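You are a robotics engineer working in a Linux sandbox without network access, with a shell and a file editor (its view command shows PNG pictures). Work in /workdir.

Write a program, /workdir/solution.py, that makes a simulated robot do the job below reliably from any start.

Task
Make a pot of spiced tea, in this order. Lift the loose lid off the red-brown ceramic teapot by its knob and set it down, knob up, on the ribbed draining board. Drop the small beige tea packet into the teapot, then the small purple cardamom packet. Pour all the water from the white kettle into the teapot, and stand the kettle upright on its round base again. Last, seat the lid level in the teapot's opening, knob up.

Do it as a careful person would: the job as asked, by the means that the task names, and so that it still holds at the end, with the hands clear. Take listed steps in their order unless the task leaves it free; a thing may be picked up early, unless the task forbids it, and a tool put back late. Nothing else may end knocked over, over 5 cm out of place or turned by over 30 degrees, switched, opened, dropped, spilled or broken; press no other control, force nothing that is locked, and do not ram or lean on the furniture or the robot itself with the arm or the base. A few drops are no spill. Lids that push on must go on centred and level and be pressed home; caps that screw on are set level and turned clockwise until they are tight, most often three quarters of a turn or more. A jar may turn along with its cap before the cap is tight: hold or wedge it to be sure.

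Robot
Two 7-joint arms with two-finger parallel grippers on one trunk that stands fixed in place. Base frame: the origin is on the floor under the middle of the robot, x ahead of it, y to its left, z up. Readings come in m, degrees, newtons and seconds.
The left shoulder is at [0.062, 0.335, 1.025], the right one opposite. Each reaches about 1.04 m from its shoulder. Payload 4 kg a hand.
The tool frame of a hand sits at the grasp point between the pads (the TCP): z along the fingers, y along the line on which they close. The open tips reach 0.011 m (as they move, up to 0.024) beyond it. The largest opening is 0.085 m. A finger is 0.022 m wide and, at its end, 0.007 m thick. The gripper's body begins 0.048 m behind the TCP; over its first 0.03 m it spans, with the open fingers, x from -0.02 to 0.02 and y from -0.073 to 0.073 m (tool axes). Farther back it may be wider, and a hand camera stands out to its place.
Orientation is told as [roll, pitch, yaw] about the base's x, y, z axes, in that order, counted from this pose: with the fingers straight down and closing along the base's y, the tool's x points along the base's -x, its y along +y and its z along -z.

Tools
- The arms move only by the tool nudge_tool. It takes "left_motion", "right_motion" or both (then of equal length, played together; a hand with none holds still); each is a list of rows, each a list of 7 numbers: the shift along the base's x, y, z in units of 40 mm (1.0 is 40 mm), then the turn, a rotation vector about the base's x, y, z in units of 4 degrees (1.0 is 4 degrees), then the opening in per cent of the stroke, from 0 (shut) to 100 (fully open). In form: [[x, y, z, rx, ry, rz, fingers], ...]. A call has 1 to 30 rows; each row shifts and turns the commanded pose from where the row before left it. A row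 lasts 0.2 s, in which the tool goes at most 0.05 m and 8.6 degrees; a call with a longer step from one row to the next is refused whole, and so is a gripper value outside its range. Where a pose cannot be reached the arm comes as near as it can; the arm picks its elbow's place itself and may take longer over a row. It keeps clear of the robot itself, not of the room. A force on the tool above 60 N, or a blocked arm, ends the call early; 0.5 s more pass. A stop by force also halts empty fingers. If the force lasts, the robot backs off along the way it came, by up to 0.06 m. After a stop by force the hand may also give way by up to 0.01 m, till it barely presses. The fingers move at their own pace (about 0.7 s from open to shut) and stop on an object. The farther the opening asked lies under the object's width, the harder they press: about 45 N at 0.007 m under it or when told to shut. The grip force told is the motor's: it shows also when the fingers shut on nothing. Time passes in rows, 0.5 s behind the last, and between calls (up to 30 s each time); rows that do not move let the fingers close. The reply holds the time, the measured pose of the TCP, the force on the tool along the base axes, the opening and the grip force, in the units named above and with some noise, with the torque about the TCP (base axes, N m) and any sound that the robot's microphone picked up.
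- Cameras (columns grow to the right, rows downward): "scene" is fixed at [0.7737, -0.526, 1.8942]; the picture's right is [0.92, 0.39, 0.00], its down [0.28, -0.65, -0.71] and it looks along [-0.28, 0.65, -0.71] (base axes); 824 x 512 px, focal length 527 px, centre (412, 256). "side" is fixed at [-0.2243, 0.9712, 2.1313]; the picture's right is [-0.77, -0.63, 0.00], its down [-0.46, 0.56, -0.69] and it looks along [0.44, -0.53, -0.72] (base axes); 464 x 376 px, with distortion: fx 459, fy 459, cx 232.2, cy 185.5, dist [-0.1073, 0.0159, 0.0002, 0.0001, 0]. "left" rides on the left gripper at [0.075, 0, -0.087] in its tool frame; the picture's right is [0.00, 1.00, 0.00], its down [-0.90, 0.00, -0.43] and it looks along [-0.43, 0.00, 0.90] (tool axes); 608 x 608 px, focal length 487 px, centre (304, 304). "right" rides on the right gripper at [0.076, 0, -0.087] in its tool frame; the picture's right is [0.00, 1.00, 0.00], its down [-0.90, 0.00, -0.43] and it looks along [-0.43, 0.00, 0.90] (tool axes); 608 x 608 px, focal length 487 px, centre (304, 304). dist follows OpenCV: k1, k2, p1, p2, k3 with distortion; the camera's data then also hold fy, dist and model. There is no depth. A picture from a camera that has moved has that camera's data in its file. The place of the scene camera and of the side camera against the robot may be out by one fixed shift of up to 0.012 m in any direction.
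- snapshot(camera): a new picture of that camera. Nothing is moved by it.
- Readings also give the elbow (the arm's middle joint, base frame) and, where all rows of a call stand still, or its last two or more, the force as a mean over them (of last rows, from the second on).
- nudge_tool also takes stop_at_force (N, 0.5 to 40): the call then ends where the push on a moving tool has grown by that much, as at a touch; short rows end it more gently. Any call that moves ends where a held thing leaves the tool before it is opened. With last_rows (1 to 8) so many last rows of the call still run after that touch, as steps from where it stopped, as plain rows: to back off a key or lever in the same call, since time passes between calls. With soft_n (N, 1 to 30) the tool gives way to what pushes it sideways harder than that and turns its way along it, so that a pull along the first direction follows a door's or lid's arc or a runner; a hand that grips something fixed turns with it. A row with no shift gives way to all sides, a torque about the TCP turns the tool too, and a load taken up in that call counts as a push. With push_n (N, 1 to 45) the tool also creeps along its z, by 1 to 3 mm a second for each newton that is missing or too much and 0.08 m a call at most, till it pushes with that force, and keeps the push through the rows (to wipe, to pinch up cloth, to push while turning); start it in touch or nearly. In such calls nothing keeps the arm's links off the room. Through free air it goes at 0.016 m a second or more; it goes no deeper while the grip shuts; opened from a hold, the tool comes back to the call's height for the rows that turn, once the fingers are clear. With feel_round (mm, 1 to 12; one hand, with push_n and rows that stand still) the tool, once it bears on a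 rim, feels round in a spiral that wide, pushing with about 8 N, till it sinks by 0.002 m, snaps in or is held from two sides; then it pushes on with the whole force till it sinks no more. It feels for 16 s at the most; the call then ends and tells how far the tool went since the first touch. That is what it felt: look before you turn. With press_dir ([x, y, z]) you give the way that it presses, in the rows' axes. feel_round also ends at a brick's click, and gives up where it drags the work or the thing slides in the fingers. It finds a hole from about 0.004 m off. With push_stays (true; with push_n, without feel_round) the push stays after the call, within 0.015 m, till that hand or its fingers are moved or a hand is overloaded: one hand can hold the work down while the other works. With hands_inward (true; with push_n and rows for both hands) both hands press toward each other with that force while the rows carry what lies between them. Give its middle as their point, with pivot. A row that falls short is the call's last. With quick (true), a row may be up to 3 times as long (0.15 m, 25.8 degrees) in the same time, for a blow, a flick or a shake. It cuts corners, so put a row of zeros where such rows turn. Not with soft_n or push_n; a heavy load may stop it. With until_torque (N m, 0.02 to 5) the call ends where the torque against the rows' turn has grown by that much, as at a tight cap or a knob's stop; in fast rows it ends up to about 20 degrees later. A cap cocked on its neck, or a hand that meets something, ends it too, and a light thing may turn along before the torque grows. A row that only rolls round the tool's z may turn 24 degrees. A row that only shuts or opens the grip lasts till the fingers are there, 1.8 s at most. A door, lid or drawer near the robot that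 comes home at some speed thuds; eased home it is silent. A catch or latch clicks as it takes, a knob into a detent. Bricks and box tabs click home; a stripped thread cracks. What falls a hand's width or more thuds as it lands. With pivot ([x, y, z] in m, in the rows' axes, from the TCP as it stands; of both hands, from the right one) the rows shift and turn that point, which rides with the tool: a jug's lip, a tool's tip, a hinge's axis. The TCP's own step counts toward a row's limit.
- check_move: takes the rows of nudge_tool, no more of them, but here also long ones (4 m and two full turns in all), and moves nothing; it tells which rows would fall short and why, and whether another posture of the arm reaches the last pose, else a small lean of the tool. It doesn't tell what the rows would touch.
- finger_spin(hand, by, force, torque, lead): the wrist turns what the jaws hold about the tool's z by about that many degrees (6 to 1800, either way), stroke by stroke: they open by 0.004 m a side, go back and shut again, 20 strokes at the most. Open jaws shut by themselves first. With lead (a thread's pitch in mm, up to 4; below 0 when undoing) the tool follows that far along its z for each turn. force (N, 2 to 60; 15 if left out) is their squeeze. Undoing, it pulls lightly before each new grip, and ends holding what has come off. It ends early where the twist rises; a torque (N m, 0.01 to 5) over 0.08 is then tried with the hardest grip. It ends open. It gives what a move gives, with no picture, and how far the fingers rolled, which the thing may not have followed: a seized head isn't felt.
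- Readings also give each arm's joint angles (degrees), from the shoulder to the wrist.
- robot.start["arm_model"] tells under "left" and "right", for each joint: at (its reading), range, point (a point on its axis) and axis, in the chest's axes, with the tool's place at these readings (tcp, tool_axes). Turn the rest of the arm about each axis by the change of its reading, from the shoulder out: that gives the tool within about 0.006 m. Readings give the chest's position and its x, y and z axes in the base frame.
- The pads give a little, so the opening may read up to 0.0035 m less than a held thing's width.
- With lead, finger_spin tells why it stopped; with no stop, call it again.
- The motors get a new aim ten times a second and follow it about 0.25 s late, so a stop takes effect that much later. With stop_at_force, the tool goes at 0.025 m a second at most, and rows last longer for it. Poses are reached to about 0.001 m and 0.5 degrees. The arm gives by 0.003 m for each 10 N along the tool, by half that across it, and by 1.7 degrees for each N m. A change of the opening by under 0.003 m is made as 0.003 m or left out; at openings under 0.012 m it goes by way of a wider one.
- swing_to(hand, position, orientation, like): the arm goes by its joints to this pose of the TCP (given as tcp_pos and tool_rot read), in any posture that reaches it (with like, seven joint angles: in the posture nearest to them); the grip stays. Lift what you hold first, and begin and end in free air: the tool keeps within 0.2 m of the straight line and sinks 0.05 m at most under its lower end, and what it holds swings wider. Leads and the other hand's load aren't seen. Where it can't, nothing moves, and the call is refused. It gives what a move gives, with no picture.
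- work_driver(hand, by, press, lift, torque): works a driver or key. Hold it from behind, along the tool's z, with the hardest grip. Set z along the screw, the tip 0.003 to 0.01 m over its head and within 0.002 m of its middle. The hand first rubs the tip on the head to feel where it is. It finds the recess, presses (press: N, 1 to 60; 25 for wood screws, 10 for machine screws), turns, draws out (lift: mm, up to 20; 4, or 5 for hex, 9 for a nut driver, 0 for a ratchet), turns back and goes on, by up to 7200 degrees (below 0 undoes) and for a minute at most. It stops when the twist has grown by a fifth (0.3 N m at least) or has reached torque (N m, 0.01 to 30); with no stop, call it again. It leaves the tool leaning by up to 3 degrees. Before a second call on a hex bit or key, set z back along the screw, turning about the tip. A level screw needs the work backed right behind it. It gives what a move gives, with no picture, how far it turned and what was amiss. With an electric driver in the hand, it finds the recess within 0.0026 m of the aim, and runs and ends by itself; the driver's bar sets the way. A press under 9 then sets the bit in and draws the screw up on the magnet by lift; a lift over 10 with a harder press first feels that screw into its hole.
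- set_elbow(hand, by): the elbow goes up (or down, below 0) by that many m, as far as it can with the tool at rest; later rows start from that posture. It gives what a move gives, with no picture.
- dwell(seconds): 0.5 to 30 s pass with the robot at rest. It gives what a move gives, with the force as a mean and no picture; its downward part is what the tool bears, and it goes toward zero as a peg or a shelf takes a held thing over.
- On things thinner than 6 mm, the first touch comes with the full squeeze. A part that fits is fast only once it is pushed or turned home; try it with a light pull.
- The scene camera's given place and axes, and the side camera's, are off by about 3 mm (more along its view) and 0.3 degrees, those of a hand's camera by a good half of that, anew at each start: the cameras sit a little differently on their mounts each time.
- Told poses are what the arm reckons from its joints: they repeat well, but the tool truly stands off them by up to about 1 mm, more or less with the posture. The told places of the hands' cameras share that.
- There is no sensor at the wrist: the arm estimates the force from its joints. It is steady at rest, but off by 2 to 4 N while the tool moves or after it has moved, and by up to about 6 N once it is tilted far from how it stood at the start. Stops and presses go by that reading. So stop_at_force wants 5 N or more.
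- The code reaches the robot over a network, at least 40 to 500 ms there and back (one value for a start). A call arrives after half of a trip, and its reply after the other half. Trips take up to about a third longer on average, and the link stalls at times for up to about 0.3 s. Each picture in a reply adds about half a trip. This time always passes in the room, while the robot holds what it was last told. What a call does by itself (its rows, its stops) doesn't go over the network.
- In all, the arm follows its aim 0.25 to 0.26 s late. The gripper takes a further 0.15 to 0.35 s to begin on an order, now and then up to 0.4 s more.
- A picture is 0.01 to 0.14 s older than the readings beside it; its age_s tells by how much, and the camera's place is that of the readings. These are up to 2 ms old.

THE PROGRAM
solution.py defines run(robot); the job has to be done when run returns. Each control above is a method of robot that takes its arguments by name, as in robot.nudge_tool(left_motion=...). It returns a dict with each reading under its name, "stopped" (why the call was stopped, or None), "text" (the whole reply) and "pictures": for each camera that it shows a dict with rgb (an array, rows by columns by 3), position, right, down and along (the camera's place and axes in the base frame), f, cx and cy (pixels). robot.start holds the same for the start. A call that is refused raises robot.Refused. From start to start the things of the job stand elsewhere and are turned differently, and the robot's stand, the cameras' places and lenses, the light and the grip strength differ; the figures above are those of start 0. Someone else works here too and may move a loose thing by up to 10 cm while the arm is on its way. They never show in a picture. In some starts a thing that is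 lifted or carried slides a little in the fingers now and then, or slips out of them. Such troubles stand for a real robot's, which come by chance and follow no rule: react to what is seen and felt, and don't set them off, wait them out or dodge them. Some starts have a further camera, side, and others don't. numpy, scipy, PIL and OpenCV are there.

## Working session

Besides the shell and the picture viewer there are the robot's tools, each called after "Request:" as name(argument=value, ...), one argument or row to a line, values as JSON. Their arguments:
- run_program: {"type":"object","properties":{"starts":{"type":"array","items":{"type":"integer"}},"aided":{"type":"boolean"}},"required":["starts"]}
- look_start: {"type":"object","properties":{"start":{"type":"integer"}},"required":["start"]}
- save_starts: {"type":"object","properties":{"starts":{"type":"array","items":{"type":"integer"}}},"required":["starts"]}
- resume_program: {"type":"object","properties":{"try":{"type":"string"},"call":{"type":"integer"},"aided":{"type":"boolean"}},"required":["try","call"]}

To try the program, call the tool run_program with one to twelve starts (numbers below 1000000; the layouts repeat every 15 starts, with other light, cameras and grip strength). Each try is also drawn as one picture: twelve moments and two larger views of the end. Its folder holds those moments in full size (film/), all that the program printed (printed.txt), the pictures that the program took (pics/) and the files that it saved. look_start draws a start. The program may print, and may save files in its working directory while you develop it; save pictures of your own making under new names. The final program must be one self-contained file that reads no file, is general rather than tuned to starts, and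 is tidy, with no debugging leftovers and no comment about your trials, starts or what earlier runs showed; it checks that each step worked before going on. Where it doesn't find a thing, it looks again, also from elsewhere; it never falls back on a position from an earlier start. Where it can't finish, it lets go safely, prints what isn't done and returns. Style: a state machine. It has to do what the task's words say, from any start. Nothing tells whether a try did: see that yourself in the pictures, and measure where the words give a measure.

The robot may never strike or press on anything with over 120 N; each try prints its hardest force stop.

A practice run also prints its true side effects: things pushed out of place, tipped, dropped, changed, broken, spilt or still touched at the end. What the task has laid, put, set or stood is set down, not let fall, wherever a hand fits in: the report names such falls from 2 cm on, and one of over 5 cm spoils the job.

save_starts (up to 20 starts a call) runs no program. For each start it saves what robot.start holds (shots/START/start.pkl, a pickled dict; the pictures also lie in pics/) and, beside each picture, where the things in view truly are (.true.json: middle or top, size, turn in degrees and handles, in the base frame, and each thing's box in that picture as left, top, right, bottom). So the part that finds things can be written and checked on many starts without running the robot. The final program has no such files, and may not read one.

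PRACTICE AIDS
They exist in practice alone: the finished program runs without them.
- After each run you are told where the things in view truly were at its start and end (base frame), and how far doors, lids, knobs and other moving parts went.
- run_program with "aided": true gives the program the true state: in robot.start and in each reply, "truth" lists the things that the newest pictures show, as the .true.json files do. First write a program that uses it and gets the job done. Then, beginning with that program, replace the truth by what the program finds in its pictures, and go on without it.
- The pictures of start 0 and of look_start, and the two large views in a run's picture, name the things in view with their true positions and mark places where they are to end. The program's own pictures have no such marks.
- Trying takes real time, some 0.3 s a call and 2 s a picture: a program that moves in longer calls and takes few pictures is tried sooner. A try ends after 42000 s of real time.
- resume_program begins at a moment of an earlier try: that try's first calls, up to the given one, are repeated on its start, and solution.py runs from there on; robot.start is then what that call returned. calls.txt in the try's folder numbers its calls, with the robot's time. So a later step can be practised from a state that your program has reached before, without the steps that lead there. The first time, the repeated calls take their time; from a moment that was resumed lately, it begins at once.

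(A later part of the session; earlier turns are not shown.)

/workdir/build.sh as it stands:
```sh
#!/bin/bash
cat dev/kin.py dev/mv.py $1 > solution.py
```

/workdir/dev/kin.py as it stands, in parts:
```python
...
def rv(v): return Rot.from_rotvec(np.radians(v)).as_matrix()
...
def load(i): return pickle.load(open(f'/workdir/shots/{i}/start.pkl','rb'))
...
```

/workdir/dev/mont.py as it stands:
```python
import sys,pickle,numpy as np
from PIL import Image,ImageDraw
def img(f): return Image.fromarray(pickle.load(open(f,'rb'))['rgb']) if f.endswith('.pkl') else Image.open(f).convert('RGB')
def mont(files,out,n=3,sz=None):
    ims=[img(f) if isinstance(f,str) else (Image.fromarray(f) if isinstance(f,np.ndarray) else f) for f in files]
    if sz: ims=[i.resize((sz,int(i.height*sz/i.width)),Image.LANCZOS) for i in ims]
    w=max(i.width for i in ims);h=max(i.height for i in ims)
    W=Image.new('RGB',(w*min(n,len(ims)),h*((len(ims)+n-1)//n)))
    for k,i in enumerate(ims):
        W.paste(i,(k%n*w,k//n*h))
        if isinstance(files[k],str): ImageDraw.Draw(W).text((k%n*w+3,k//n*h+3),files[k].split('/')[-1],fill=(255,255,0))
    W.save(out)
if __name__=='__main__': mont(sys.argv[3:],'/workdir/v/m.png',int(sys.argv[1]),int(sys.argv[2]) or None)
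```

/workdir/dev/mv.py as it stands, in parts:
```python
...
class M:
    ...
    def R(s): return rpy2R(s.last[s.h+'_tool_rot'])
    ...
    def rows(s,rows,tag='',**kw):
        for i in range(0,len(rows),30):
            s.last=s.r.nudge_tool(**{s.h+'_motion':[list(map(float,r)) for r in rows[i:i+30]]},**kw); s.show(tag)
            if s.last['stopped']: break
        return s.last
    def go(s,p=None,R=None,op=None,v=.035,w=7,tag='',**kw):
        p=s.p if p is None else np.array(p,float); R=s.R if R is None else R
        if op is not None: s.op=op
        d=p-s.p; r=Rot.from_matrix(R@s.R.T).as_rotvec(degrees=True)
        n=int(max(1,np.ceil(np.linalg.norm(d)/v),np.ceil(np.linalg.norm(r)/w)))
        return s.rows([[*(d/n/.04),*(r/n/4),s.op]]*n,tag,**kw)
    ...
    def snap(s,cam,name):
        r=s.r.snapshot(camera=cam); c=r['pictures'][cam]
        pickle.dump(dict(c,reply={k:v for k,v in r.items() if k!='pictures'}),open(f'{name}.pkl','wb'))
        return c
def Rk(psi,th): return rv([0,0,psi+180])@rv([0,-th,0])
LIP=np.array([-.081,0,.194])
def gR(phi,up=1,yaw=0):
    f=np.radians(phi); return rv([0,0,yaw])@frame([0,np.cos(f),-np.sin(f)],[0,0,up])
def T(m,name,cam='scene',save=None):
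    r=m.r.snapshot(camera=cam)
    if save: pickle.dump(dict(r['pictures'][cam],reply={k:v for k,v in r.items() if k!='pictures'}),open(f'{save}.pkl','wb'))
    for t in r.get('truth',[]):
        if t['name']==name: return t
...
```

```bash
cd /workdir; d=runs/005_start0; python3 dev/mont.py 3 600 $d/{h0,h60,o60,sd60,sc60}.pkl; python3 -c "
import pickle
for n in ('o60','sd60','sc60','h60'):
    c=pickle.load(open('$d/'+n+'.pkl','rb'));r=c['reply'];print(r['time_s'],r['left_tcp_pos'],r['left_tool_rot'],r['left_width'],[ (t['centre'],t['tilt'],t['yaw']) for t in r['truth'] if t['name']=='kettle'])
"; cat $d/calls.txt | tail -3
```

```text
60 95.3 s snapshot
61 95.7 s snapshot
62 96.0 s snapshotTraceback (most recent call last):
  File "<string>", line 4, in <module>
    c=pickle.load(open('runs/005_start0/'+n+'.pkl','rb'));r=c['reply'];print(r['time_s'],r['left_tcp_pos'],r['left_tool_rot'],r['left_width'],[ (t['centre'],t['tilt'],t['yaw']) for t in r['truth'] if t['name']=='kettle'])
                                                                             ~^^^^^^^^^^
KeyError: 'time_s'
```

View /workdir/v/m.png

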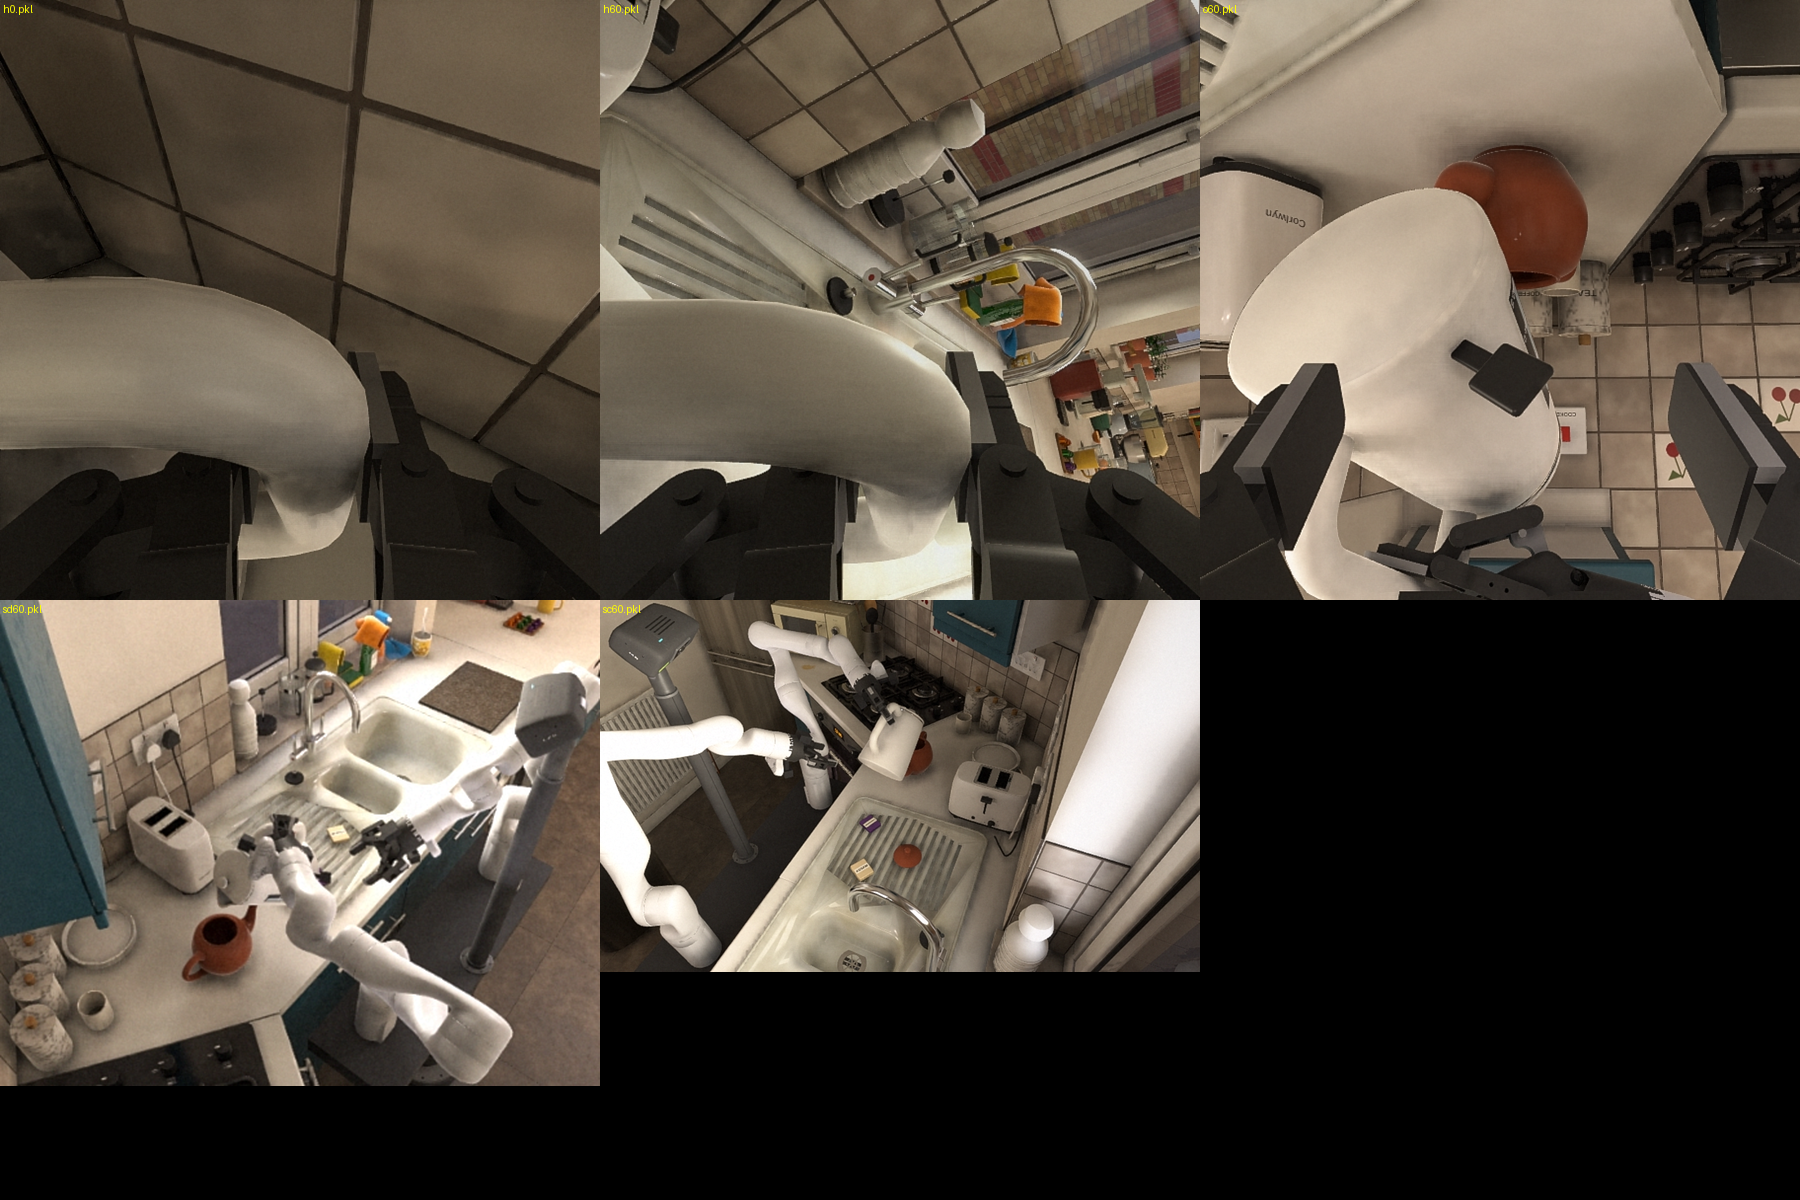

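```bash
cd /workdir; cat > e5.py <<'E'
def run(robot):
    robot.start.update(robot.dwell(seconds=.5))
    m=M(robot);m.op=0
    G=np.array([.123,0,.135]);g=rv([0,-3,0])@gR(30)
    def K(o,Rr,**kw): m.go(o+Rr@(G+g[:,2]*.004),Rr@g,**kw)
    psi=80;d=np.array([np.cos(np.radians(psi)),np.sin(np.radians(psi)),0]);tp=np.array([.396,.494,1.029])
    def at(th,h,b): R=Rk(psi,th); return tp+[0,0,h]-b*d-R@LIP,R
    for th in range(63,112,3):
        h=np.interp(th,[60,70,80,90,110],[.068,.045,.03,.025,.035])
        K(*at(th,h,.015),v=.003,w=.4,tag=f'th{th}')
        r=robot.dwell(seconds=1.5);print('    ',r['left_contact_force'],r['left_wrist_torque'],[l for l in r['text'].split('\n') if not l.startswith(('left','right','chest','time'))])
        if th%6==0: t=T(m,'kettle','side',f'sd{th:03d}');print('    ',t and (t['centre'],t['tilt']), at(th,h,.015)[0]+at(th,h,.015)[1]@[.028,0,.098])
    m.snap('left','hend')
E
./build.sh e5.py
```

```text
(no output)
```

Request:
resume_program(
  try="runs/005_start0",
  call=62,
  aided=true,
)

```text
start 0: the program ran to its end; ended at 180 s after 44 calls; force stops 0; side effects: kettle tipped; spilled 4 ml or g; kettle is still touched; picture: runs/006_start0/film.png
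truly, at the start (base frame, m): teapot lid middle [0.396, 0.494, 1.039], turned 90.0 degrees; draining board top [0.5, 0.085, 0.918], turned 0.0 degrees; assam packet middle [0.426, 0.003, 0.925], turned 58.0 degrees; teapot middle [0.396, 0.49, 0.969], turned 90.0 degrees; cardamom packet middle [0.372, 0.168, 0.925], turned -114.0 degrees; kettle middle [0.69, 0.623, 1.024], turned -60.0 degrees; tap spout middle [0.636, -0.211, 1.179], turned to 0.0 degrees (shut 0.0, open 72.0); cold tap middle [0.713, -0.285, 0.966], turned to 0.0 degrees (shut 0.0, open 80.0); hot tap middle [0.713, -0.155, 0.966], turned to 0.0 degrees (shut 0.0, open 80.0); sink plug middle [0.68, -0.11, 0.933], turned 0.0 degrees
truly, at the end (base frame, m): teapot lid middle [0.531, 0.099, 0.938], turned 90.0 degrees; draining board top [0.5, 0.085, 0.918], turned 0.0 degrees; assam packet middle [0.426, 0.003, 0.925], turned 58.0 degrees; teapot middle [0.396, 0.49, 0.969], turned 90.0 degrees; cardamom packet middle [0.372, 0.168, 0.925], turned -114.0 degrees; kettle middle [0.38, 0.427, 1.205], turned 82.0 degrees; kettle base top [0.674, 0.651, 0.927], turned 0.0 degrees; kettle lid middle [0.397, 0.511, 1.145], turned to 0.0 degrees (shut 0.0, open 82.0); kettle switch middle [0.272, 0.382, 1.251], turned to -0.0 degrees (shut 0.0, open 14.0); corner cupboard drawer middle [0.417, 0.205, 0.796], slid to 0.0 (shut 0.0, open 0.39); gas hob front left knob middle [0.234, 0.665, 0.93], turned to 0.0 degrees (shut 0.0, open 160.0); toaster lever middle [0.705, 0.339, 1.032], slid to -0.0 (shut 0.0, open 0.068); corner socket third switch middle [0.832, 0.462, 1.241], turned to 20.0 degrees (shut 0.0, open 20.0); corner socket second switch middle [0.832, 0.53, 1.241], turned to 20.0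 degrees (shut 0.0, open 20.0); toaster middle [0.705, 0.367, 0.995], turned 0.0 degrees
truly, parts that move: tap spout turns from 0 (shut) to 72 (open) degrees: 0 at the start, 0 to 0 on the way, 0 at the end; cold tap turns from 0 (shut) to 80 (open) degrees: 0 at the start, 0 to 0 on the way, 0 at the end; hot tap turns from 0 (shut) to 80 (open) degrees: 0 at the start, 0 to 0 on the way, 0 at the end; kettle switch turns from 0 (shut) to 14 (open) degrees: 0 at the start, 0 to 0 on the way, -0 at the end; gas hob front left knob turns from 0 (shut) to 160 (open) degrees: 0 at the start, 0 to 0 on the way, 0 at the end; kettle lid turns from 0 (shut) to 82 (open) degrees: -0 at the start, -0 to -0 on the way, 0 at the end; gas hob back left knob turns from 0 (shut) to 160 (open) degrees: 0 at the start, 0 to 0 on the way, 0 at the end; toaster lever slides from 0 (shut) to 68 (open) mm: -0 at the start, -0 to -0 on the way, -0 at the end
 -3.1, -12.1] T [0.43, -0.44, -0.2] w 0.0228 44.4 q [47.8, -57.2, 64.5, 123.9, -38.3, 40.7, 0.5] stop None [] []
     [1.8, -2.8, -11.6] [0.3, -0.42, -0.04] []
     ([0.369, 0.369, 1.158], 83) [0.3748 0.374  1.1554]
th87 t 139.6 p [0.3838, 0.4083, 1.2559] [89.9, 0.1, -130.0] F [2.3, -3.8, -10.4] T [0.47, -0.3, 0.14] w 0.0228 45.1 q [48.7, -58.3, 66.3, 122.9, -38.6, 41.6, -0.1] stop None [] []
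     [1.7, -2.8, -10.9] [0.53, -0.49, -0.04] []
th90 t 144.2 p [0.3856, 0.4184, 1.2588] [91.5, -2.4, -130.0] F [2.6, -4.0, -11.5] T [0.25, -0.52, -0.08] w 0.0228 44.5 q [49.5, -59.3, 67.9, 122.1, -39.3, 42.2, -0.9] stop None [] []
     [3.4, -3.7, -11.2] [0.26, -0.53, -0.15] []
     ([0.371, 0.381, 1.167], 88) [0.3767 0.3847 1.163 ]
th93 t 149.1 p [0.3884, 0.4293, 1.2625] [93.0, -5.2, -130.2] F [1.7, -3.5, -10.0] T [0.24, -0.46, 0.03] w 0.0228 44.6 q [50.4, -60.0, 69.5, 121.0, -40.1, 42.9, -2.2] stop None [] []
     [1.7, -3.5, -9.6] [0.24, -0.44, 0.03] []
th96 t 153.7 p [0.3898, 0.4395, 1.2667] [94.7, -7.8, -130.1] F [3.0, -3.9, -8.7] T [0.26, -0.27, 0.05] w 0.0228 44.0 q [50.9, -60.8, 70.7, 120.3, -41.1, 43.3, -3.2] stop None [] []
     [2.9, -3.9, -8.4] [0.25, -0.25, 0.04] []
     ([0.374, 0.392, 1.18], 95) [0.3788 0.3964 1.1754]
th99 t 158.6 p [0.3923, 0.4507, 1.2703] [96.3, -10.4, -130.5] F [3.3, -2.7, -9.5] T [0.26, -0.56, -0.18] w 0.0228 44.2 q [51.9, -61.7, 72.2, 119.1, -41.7, 44.1, -4.4] stop None [] []
     [2.7, -2.7, -9.7] [0.19, -0.52, -0.21] []
th102 t 163.2 p [0.394, 0.4622, 1.2719] [97.5, -13.2, -130.8] F [1.1, -1.5, -9.9] T [0.29, -0.48, -0.13] w 0.0228 44.8 q [52.4, -62.2, 73.7, 118.0, -42.3, 45.1, -5.9] stop None [] []
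     [1.2, -1.7, -9.6] [0.28, -0.46, -0.12] []
     ([0.376, 0.406, 1.19], 101) [0.381  0.4091 1.1866]
th105 t 168.1 p [0.3955, 0.4721, 1.2748] [99.3, -15.3, -131.4] F [1.8, -3.2, -9.7] T [0.45, -0.67, -0.09] w 0.0228 44.2 q [53.1, -63.2, 74.8, 117.1, -43.0, 45.6, -6.8] stop None [] []
     [1.5, -3.0, -9.8] [0.45, -0.66, -0.1] []
th108 t 172.7 p [0.3981, 0.4834, 1.2751] [100.8, -18.2, -131.9] F [0.5, -4.2, -9.9] T [0.19, -0.31, 0.35] w 0.0228 44.5 q [53.9, -63.9, 76.3, 116.3, -43.7, 46.2, -8.2] stop None [] []
     [0.4, -4.0, -9.9] [0.19, -0.31, 0.36] []
     ([0.378, 0.42, 1.2], 106) [0.3834 0.4225 1.1963]
th111 t 177.7 p [0.3995, 0.4949, 1.2768] [102.5, -20.4, -132.1] F [1.1, -3.5, -9.5] T [0.3, -0.43, 0.1] w 0.0228 44.1 q [54.2, -64.8, 77.3, 115.6, -44.6, 46.3, -9.1] stop None [] []
     [2.0, -2.6, -8.8] [0.49, -0.45, -0.02] []
```

```bash
cd /workdir; d=runs/006_start0; cut -c1-130 $d/printed.txt | head -22; python3 - <<'E'
import sys; sys.path.insert(0,'dev')
from mont import *
import glob
fs=sorted(glob.glob('runs/006_start0/sd*.pkl'))
mont([img(f).crop((110,190,250,310)).resize((490,420),Image.LANCZOS) for f in fs],'v/m.png',4)
E
```

```text
th63 t 101.5 p [0.3718, 0.335, 1.244] [77.6, 20.4, -132.5] F [3.4, -1.6, -11.9] T [-0.16, 0.04, -0.35] w 0.0224 44.6 q [40.0, -50.
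     [3.1, -2.8, -11.5] [-0.12, 0.03, -0.32] []
th66 t 105.8 p [0.3724, 0.3415, 1.2447] [79.0, 18.3, -131.8] F [1.5, -2.8, -12.3] T [-0.14, -0.13, -0.03] w 0.0224 44.8 q [40.8, -
     [1.8, -3.4, -12.2] [-0.08, -0.07, -0.02] []
     ([0.37, 0.343, 1.145], 65) [0.3705 0.3492 1.1437]
th69 t 110.9 p [0.3742, 0.3505, 1.2441] [80.8, 15.5, -131.2] F [2.4, -2.4, -13.0] T [0.02, -0.45, -0.03] w 0.0224 45.3 q [42.3, -5
     [2.9, -3.4, -12.1] [0.13, -0.29, -0.07] []
th72 t 115.5 p [0.3755, 0.3589, 1.2466] [82.3, 12.9, -131.0] F [1.3, -3.5, -12.1] T [0.08, -0.46, 0.13] w 0.0224 45.1 q [43.6, -53
     [1.0, -3.5, -11.9] [0.1, -0.42, 0.2] []
     ([0.371, 0.35, 1.147], 71) [0.3717 0.3561 1.145 ]
th75 t 120.4 p [0.3772, 0.369, 1.2483] [84.2, 10.4, -130.3] F [2.3, -2.7, -11.3] T [0.08, -0.23, 0.05] w 0.0224 44.9 q [44.7, -54.
     [2.6, -2.9, -10.8] [0.12, -0.12, -0.04] []
th78 t 125.0 p [0.379, 0.3776, 1.2493] [85.3, 7.7, -130.3] F [2.3, -4.3, -11.5] T [0.23, -0.44, 0.14] w 0.0224 45.0 q [45.8, -55.3
     [1.8, -3.5, -10.8] [0.29, -0.21, 0.07] []
     ([0.372, 0.359, 1.151], 78) [0.3732 0.3644 1.1487]
th81 t 129.9 p [0.3806, 0.3888, 1.2513] [87.1, 5.5, -130.4] F [3.3, -4.1, -11.5] T [0.26, -0.45, 0.06] w 0.0228 45.2 q [47.2, -56.
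     [0.8, -2.8, -11.1] [0.28, -0.33, 0.06] []
th84 t 134.7 p [0.3828, 0.3971, 1.2535] [88.4, 2.1, -130.0] F [2.8, -3.1, -12.1] T [0.43, -0.44, -0.2] w 0.0228 44.4 q [47.8, -57.
     [1.8, -2.8, -11.6] [0.3, -0.42, -0.04] []
     ([0.369, 0.369, 1.158], 83) [0.3748 0.374  1.1554]
th87 t 139.6 p [0.3838, 0.4083, 1.2559] [89.9, 0.1, -130.0] F [2.3, -3.8, -10.4] T [0.47, -0.3, 0.14] w 0.0228 45.1 q [48.7, -58.3
     [1.7, -2.8, -10.9] [0.53, -0.49, -0.04] []
```

View /workdir/v/m.png

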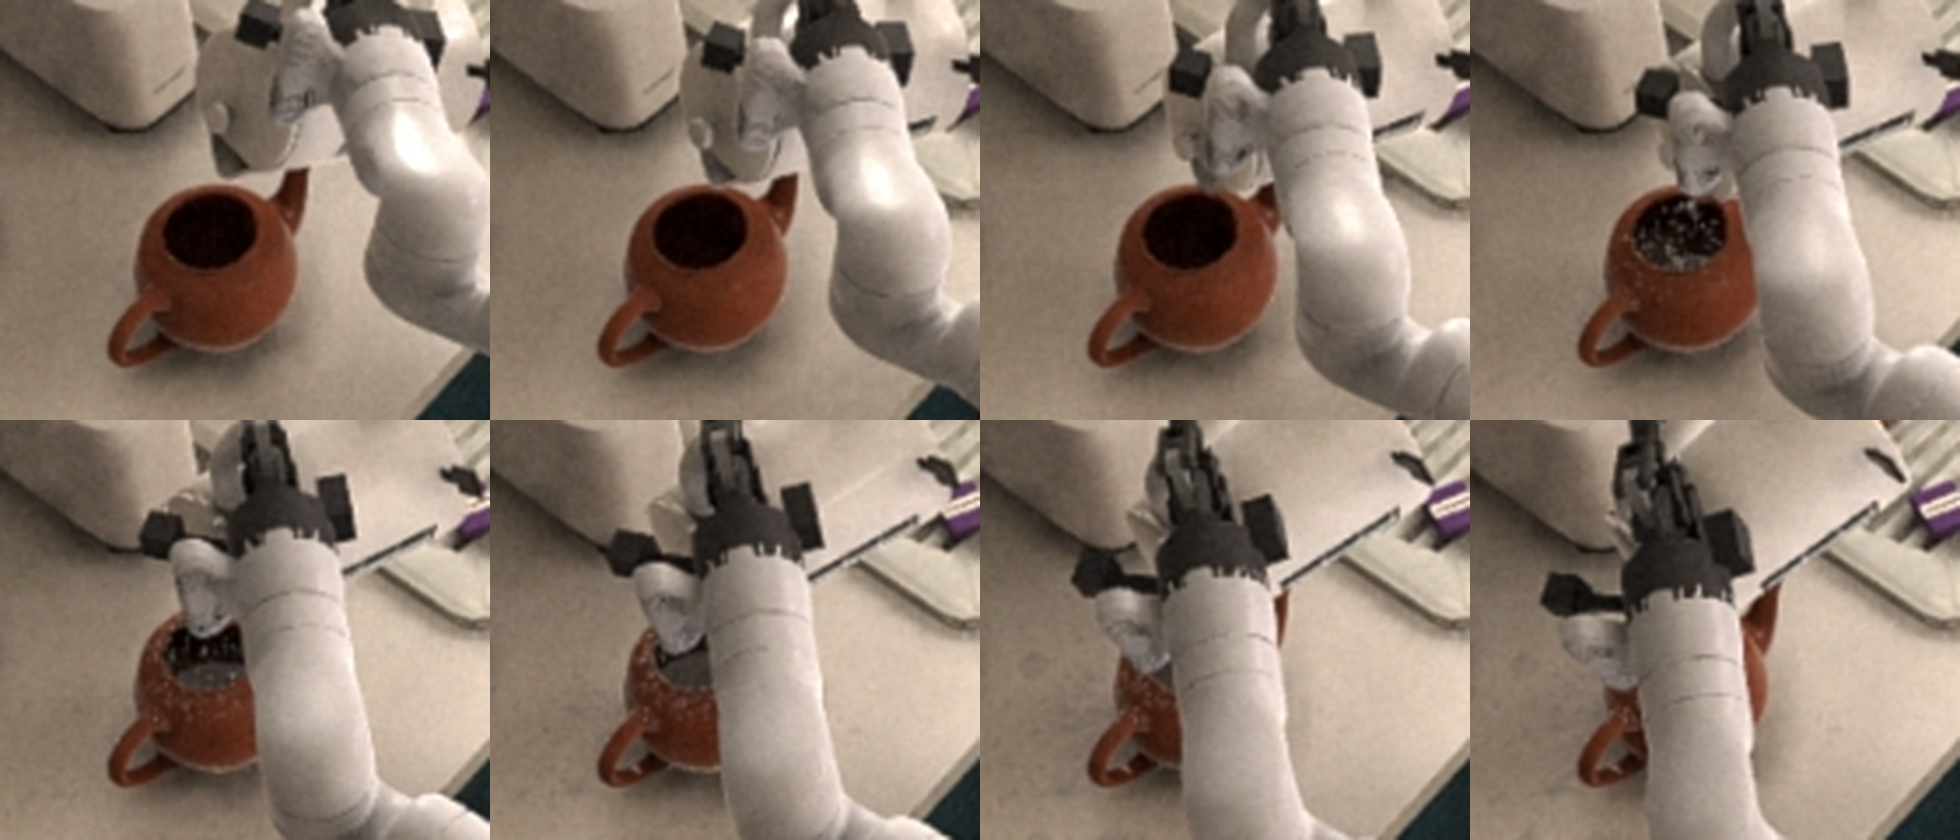

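```bash
cd /workdir; cat > e5.py <<'E'
H=[.068,.035,.012,.003,.003];B=.008;RATE=3.
def run(robot):
    robot.start.update(robot.dwell(seconds=.5))
    m=M(robot);m.op=0
    G=np.array([.123,0,.135]);g=rv([0,-3,0])@gR(30)
    psi=80;d=np.array([np.cos(np.radians(psi)),np.sin(np.radians(psi)),0]);tp=np.array([.396,.494,1.029])+[.004,.004,-.004]
    def at(th): R=Rk(psi,th); return tp+[0,0,np.interp(th,[60,70,80,90,110],H)]-B*d-R@LIP,R
    def tool(th): o,R=at(th); return o+R@(G+g[:,2]*.004),R@g
    def tilt(a,b,rate):
        p,R=m.p,m.R;rows=[]
        for th in np.linspace(a,b,int(abs(b-a)/rate/.2)+1)[1:]:
            p1,R1=tool(th);rows.append([*((p1-p)/.04),*(Rot.from_matrix(R1@R.T).as_rotvec(degrees=True)/4),0]);p,R=p1,R1
        m.rows(rows,f'th{b}')
    m.go(*tool(70),v=.005,w=1)
    for a,b in ((70,85),(85,95),(95,108)):
        tilt(a,b,RATE)
        t=T(m,'kettle','side',f'sd{b:03d}');print('    ',t and (t['centre'],t['tilt']), at(b)[0]+at(b)[1]@[.028,0,.098]-[.004,.004,-.004])
    robot.dwell(seconds=3)
    tilt(108,70,15);T(m,'kettle','side',f'sd200')
E
./build.sh e5.py
```

```text
(no output)
```

Request:
resume_program(
  try="runs/005_start0",
  call=62,
  aided=true,
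)

```text
start 0: the program ran to its end; ended at 124 s after 11 calls; force stops 0; side effects: kettle tipped; kettle is still touched; picture: runs/007_start0/film.png
truly, at the start (base frame, m): teapot lid middle [0.396, 0.494, 1.039], turned 90.0 degrees; draining board top [0.5, 0.085, 0.918], turned 0.0 degrees; assam packet middle [0.426, 0.003, 0.925], turned 58.0 degrees; teapot middle [0.396, 0.49, 0.969], turned 90.0 degrees; cardamom packet middle [0.372, 0.168, 0.925], turned -114.0 degrees; kettle middle [0.69, 0.623, 1.024], turned -60.0 degrees; tap spout middle [0.636, -0.211, 1.179], turned to 0.0 degrees (shut 0.0, open 72.0); cold tap middle [0.713, -0.285, 0.966], turned to 0.0 degrees (shut 0.0, open 80.0); hot tap middle [0.713, -0.155, 0.966], turned to 0.0 degrees (shut 0.0, open 80.0); sink plug middle [0.68, -0.11, 0.933], turned 0.0 degrees
truly, at the end (base frame, m): teapot lid middle [0.531, 0.099, 0.938], turned 90.0 degrees; draining board top [0.5, 0.085, 0.918], turned 0.0 degrees; assam packet middle [0.426, 0.003, 0.925], turned 58.0 degrees; teapot middle [0.396, 0.49, 0.969], turned 90.0 degrees; cardamom packet middle [0.372, 0.168, 0.925], turned -114.0 degrees; kettle middle [0.375, 0.363, 1.131], turned -104.0 degrees; kettle base top [0.674, 0.651, 0.927], turned 0.0 degrees; kettle switch middle [0.267, 0.299, 1.122], turned to -0.0 degrees (shut 0.0, open 14.0); kettle lid middle [0.392, 0.465, 1.142], turned to -0.0 degrees (shut 0.0, open 82.0); toaster lever middle [0.705, 0.339, 1.032], slid to -0.0 (shut 0.0, open 0.068); corner cupboard drawer middle [0.417, 0.205, 0.796], slid to 0.0 (shut 0.0, open 0.39); toaster middle [0.705, 0.367, 0.995], turned 0.0 degrees; kettle plug middle [0.821, 0.289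, 1.2], turned -90.0 degrees; gas hob front left knob middle [0.234, 0.665, 0.93], turned to 0.0 degrees (shut 0.0, open 160.0)
truly, parts that move: tap spout turns from 0 (shut) to 72 (open) degrees: 0 at the start, 0 to 0 on the way, 0 at the end; cold tap turns from 0 (shut) to 80 (open) degrees: 0 at the start, 0 to 0 on the way, 0 at the end; hot tap turns from 0 (shut) to 80 (open) degrees: 0 at the start, 0 to 0 on the way, 0 at the end; kettle switch turns from 0 (shut) to 14 (open) degrees: -0 at the start, -0 to -0 on the way, -0 at the end; kettle lid turns from 0 (shut) to 82 (open) degrees: -0 at the start, -0 to -0 on the way, -0 at the end; corner cupboard drawer slides from 0 (shut) to 390 (open) mm: 0 at the start, 0 to 0 on the way, 0 at the end; toaster lever slides from 0 (shut) to 68 (open) mm: -0 at the start, -0 to -0 on the way, -0 at the end; gas hob front left knob turns from 0 (shut) to 160 (open) degrees: 0 at the start, 0 to 0 on the way, 0 at the end
 t 101.2 p [0.3794, 0.3642, 1.2313] [81.5, 14.7, -131.2] F [1.7, -3.7, -11.5] T [0.09, -0.11, 0.1] w 0.0224 44.7 q [45.0, -54.0, 58.3, 127.2, -34.0, 37.3, 5.4] stop None [] []
th85 t 106.9 p [0.3882, 0.412, 1.2306] [88.9, 1.6, -130.1] F [0.9, -2.6, -10.7] T [0.53, -0.28, 0.05] w 0.0224 45.0 q [50.3, -60.0, 69.2, 124.5, -36.3, 40.1, 3.0] stop None [] []
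     ([0.38, 0.382, 1.136], 84) [0.3764 0.3826 1.1367]
th95 t 111.2 p [0.3955, 0.4479, 1.2366] [94.0, -7.0, -130.2] F [3.3, -4.3, -9.5] T [0.26, -0.44, -0.12] w 0.0228 44.3 q [53.1, -63.3, 74.7, 121.2, -38.2, 42.7, -0.1] stop None [] []
     ([0.382, 0.406, 1.148], 93) [0.3797 0.4013 1.149 ]
th108 t 116.5 p [0.4023, 0.494, 1.2415] [100.8, -18.1, -131.4] F [1.5, -3.3, -7.8] T [0.49, -0.27, -0.02] w 0.0228 45.2 q [55.3, -67.5, 80.2, 117.7, -41.3, 45.1, -4.7] stop None [] []
     ([0.386, 0.434, 1.164], 106) [0.3846 0.4294 1.1653]
th70 t 123.7 p [0.3806, 0.3646, 1.2297] [81.8, 14.0, -131.4] F [1.3, -3.2, -9.3] T [-0.12, -0.19, 0.09] w 0.0228 43.8 q [45.7, -54.3, 59.1, 127.3, -34.3, 37.2, 5.6] stop None [] []
```

```bash
cd /workdir; cat > t5.py <<'E'
import sys; sys.path.insert(0,'dev')
from mont import *
import glob
fs=sorted(glob.glob(sorted(glob.glob('runs/*'))[-1]+'/sd*.pkl'))
mont([img(f).crop((110,190,250,310)).resize((420,360),Image.LANCZOS) for f in fs],'v/m.png',4)
E
python3 t5.py
```

```text
(no output)
```

View /workdir/v/m.png

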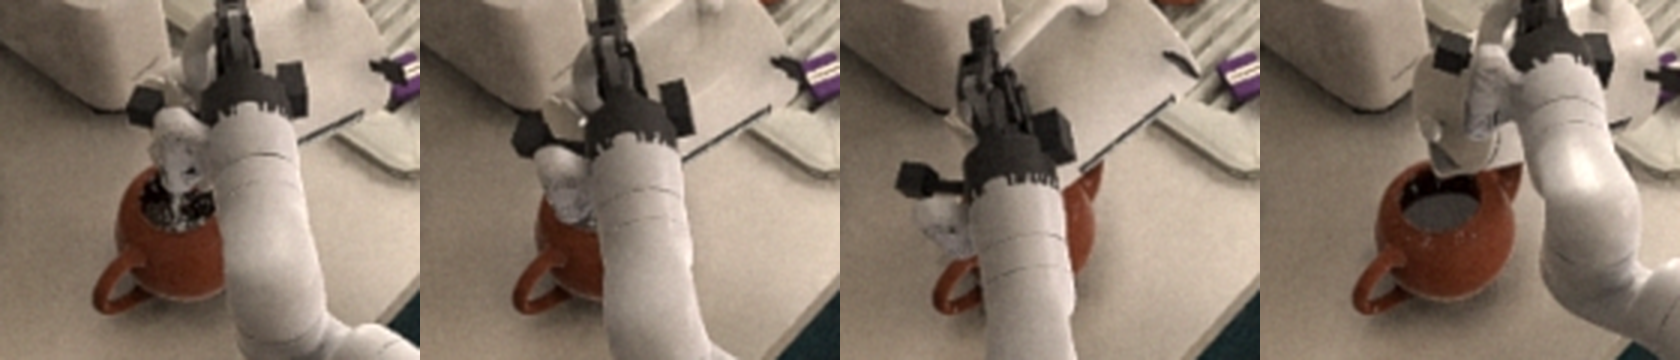

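```bash
cd /workdir; for d in runs/00[2-7]*; do echo $d; ls -l --time-style=+%H:%M:%S $d | awk '{print $6,$7}' | grep -v '^ ' | sort | tr '\n' ';'; echo; done
```

```text
runs/002_start0
00:00:00 calls.txt;00:00:00 film.png;23:09:16 solution.py;23:09:23 a0.pkl;23:09:26 a1.pkl;23:09:36 a2.pkl;23:09:40 a3.pkl;23:09:43 a4.pkl;23:10:04 b0.pkl;23:10:08 b1.pkl;23:10:13 b2.pkl;23:10:17 printed.txt;23:10:18 b3.pkl;23:10:19 s0.pkl;23:10:21 pics;23:10:21 s1.pkl;23:10:31 film;
runs/003_start0
00:00:00 calls.txt;00:00:00 film.png;23:13:16 solution.py;23:13:36 pre.pkl;23:13:40 near.pkl;23:13:45 in.pkl;23:13:51 closed.pkl;23:13:52 sc0.pkl;23:14:07 lifted.pkl;23:14:09 sc1.pkl;23:14:24 printed.txt;23:14:24 sc2.pkl;23:14:25 lifted2.pkl;23:14:27 pics;23:14:27 sd.pkl;23:15:05 film;
runs/004_start0
00:00:00 calls.txt;00:00:00 film.png;23:16:05 solution.py;23:16:17 r0.pkl;23:16:20 r1.pkl;23:16:30 l0.pkl;23:16:34 l1.pkl;23:16:37 l2.pkl;23:16:38 r2.pkl;23:16:45 l3.pkl;23:16:46 r3.pkl;23:16:51 l4.pkl;23:16:52 r4.pkl;23:17:01 l5.pkl;23:17:02 r5.pkl;23:17:21 l6.pkl;23:17:28 l7.pkl;23:17:34 l8.pkl;23:17:45 l9.pkl;23:17:55 l10.pkl;23:17:59 printed.txt;23:18:01 l11.pkl;23:18:01 pics;23:18:34 film;
runs/005_start0
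00:00:00 calls.txt;00:00:00 film.png;23:21:13 solution.py;23:23:54 h0.pkl;23:24:57 printed.txt;23:24:59 o60.pkl;23:25:01 sd60.pkl;23:25:03 sc60.pkl;23:25:05 h60.pkl;23:25:05 pics;23:25:58 film;
runs/006_start0
00:00:00 calls.txt;00:00:00 film.png;00:07:38 sd084.pkl;00:31:24 sd090.pkl;00:54:05 sd096.pkl;01:02:38 sd102.pkl;01:03:29 sd108.pkl;01:03:49 printed.txt;01:03:52 hend.pkl;01:03:52 pics;01:05:15 film;23:27:13 solution.py;23:30:42 sd066.pkl;23:40:35 sd072.pkl;23:51:28 sd078.pkl;
runs/007_start0
00:00:00 calls.txt;00:00:00 film.png;01:08:41 solution.py;01:19:26 sd085.pkl;01:30:48 sd095.pkl;01:41:22 sd108.pkl;01:41:57 printed.txt;01:42:02 pics;01:42:02 sd200.pkl;01:43:22 film;
```

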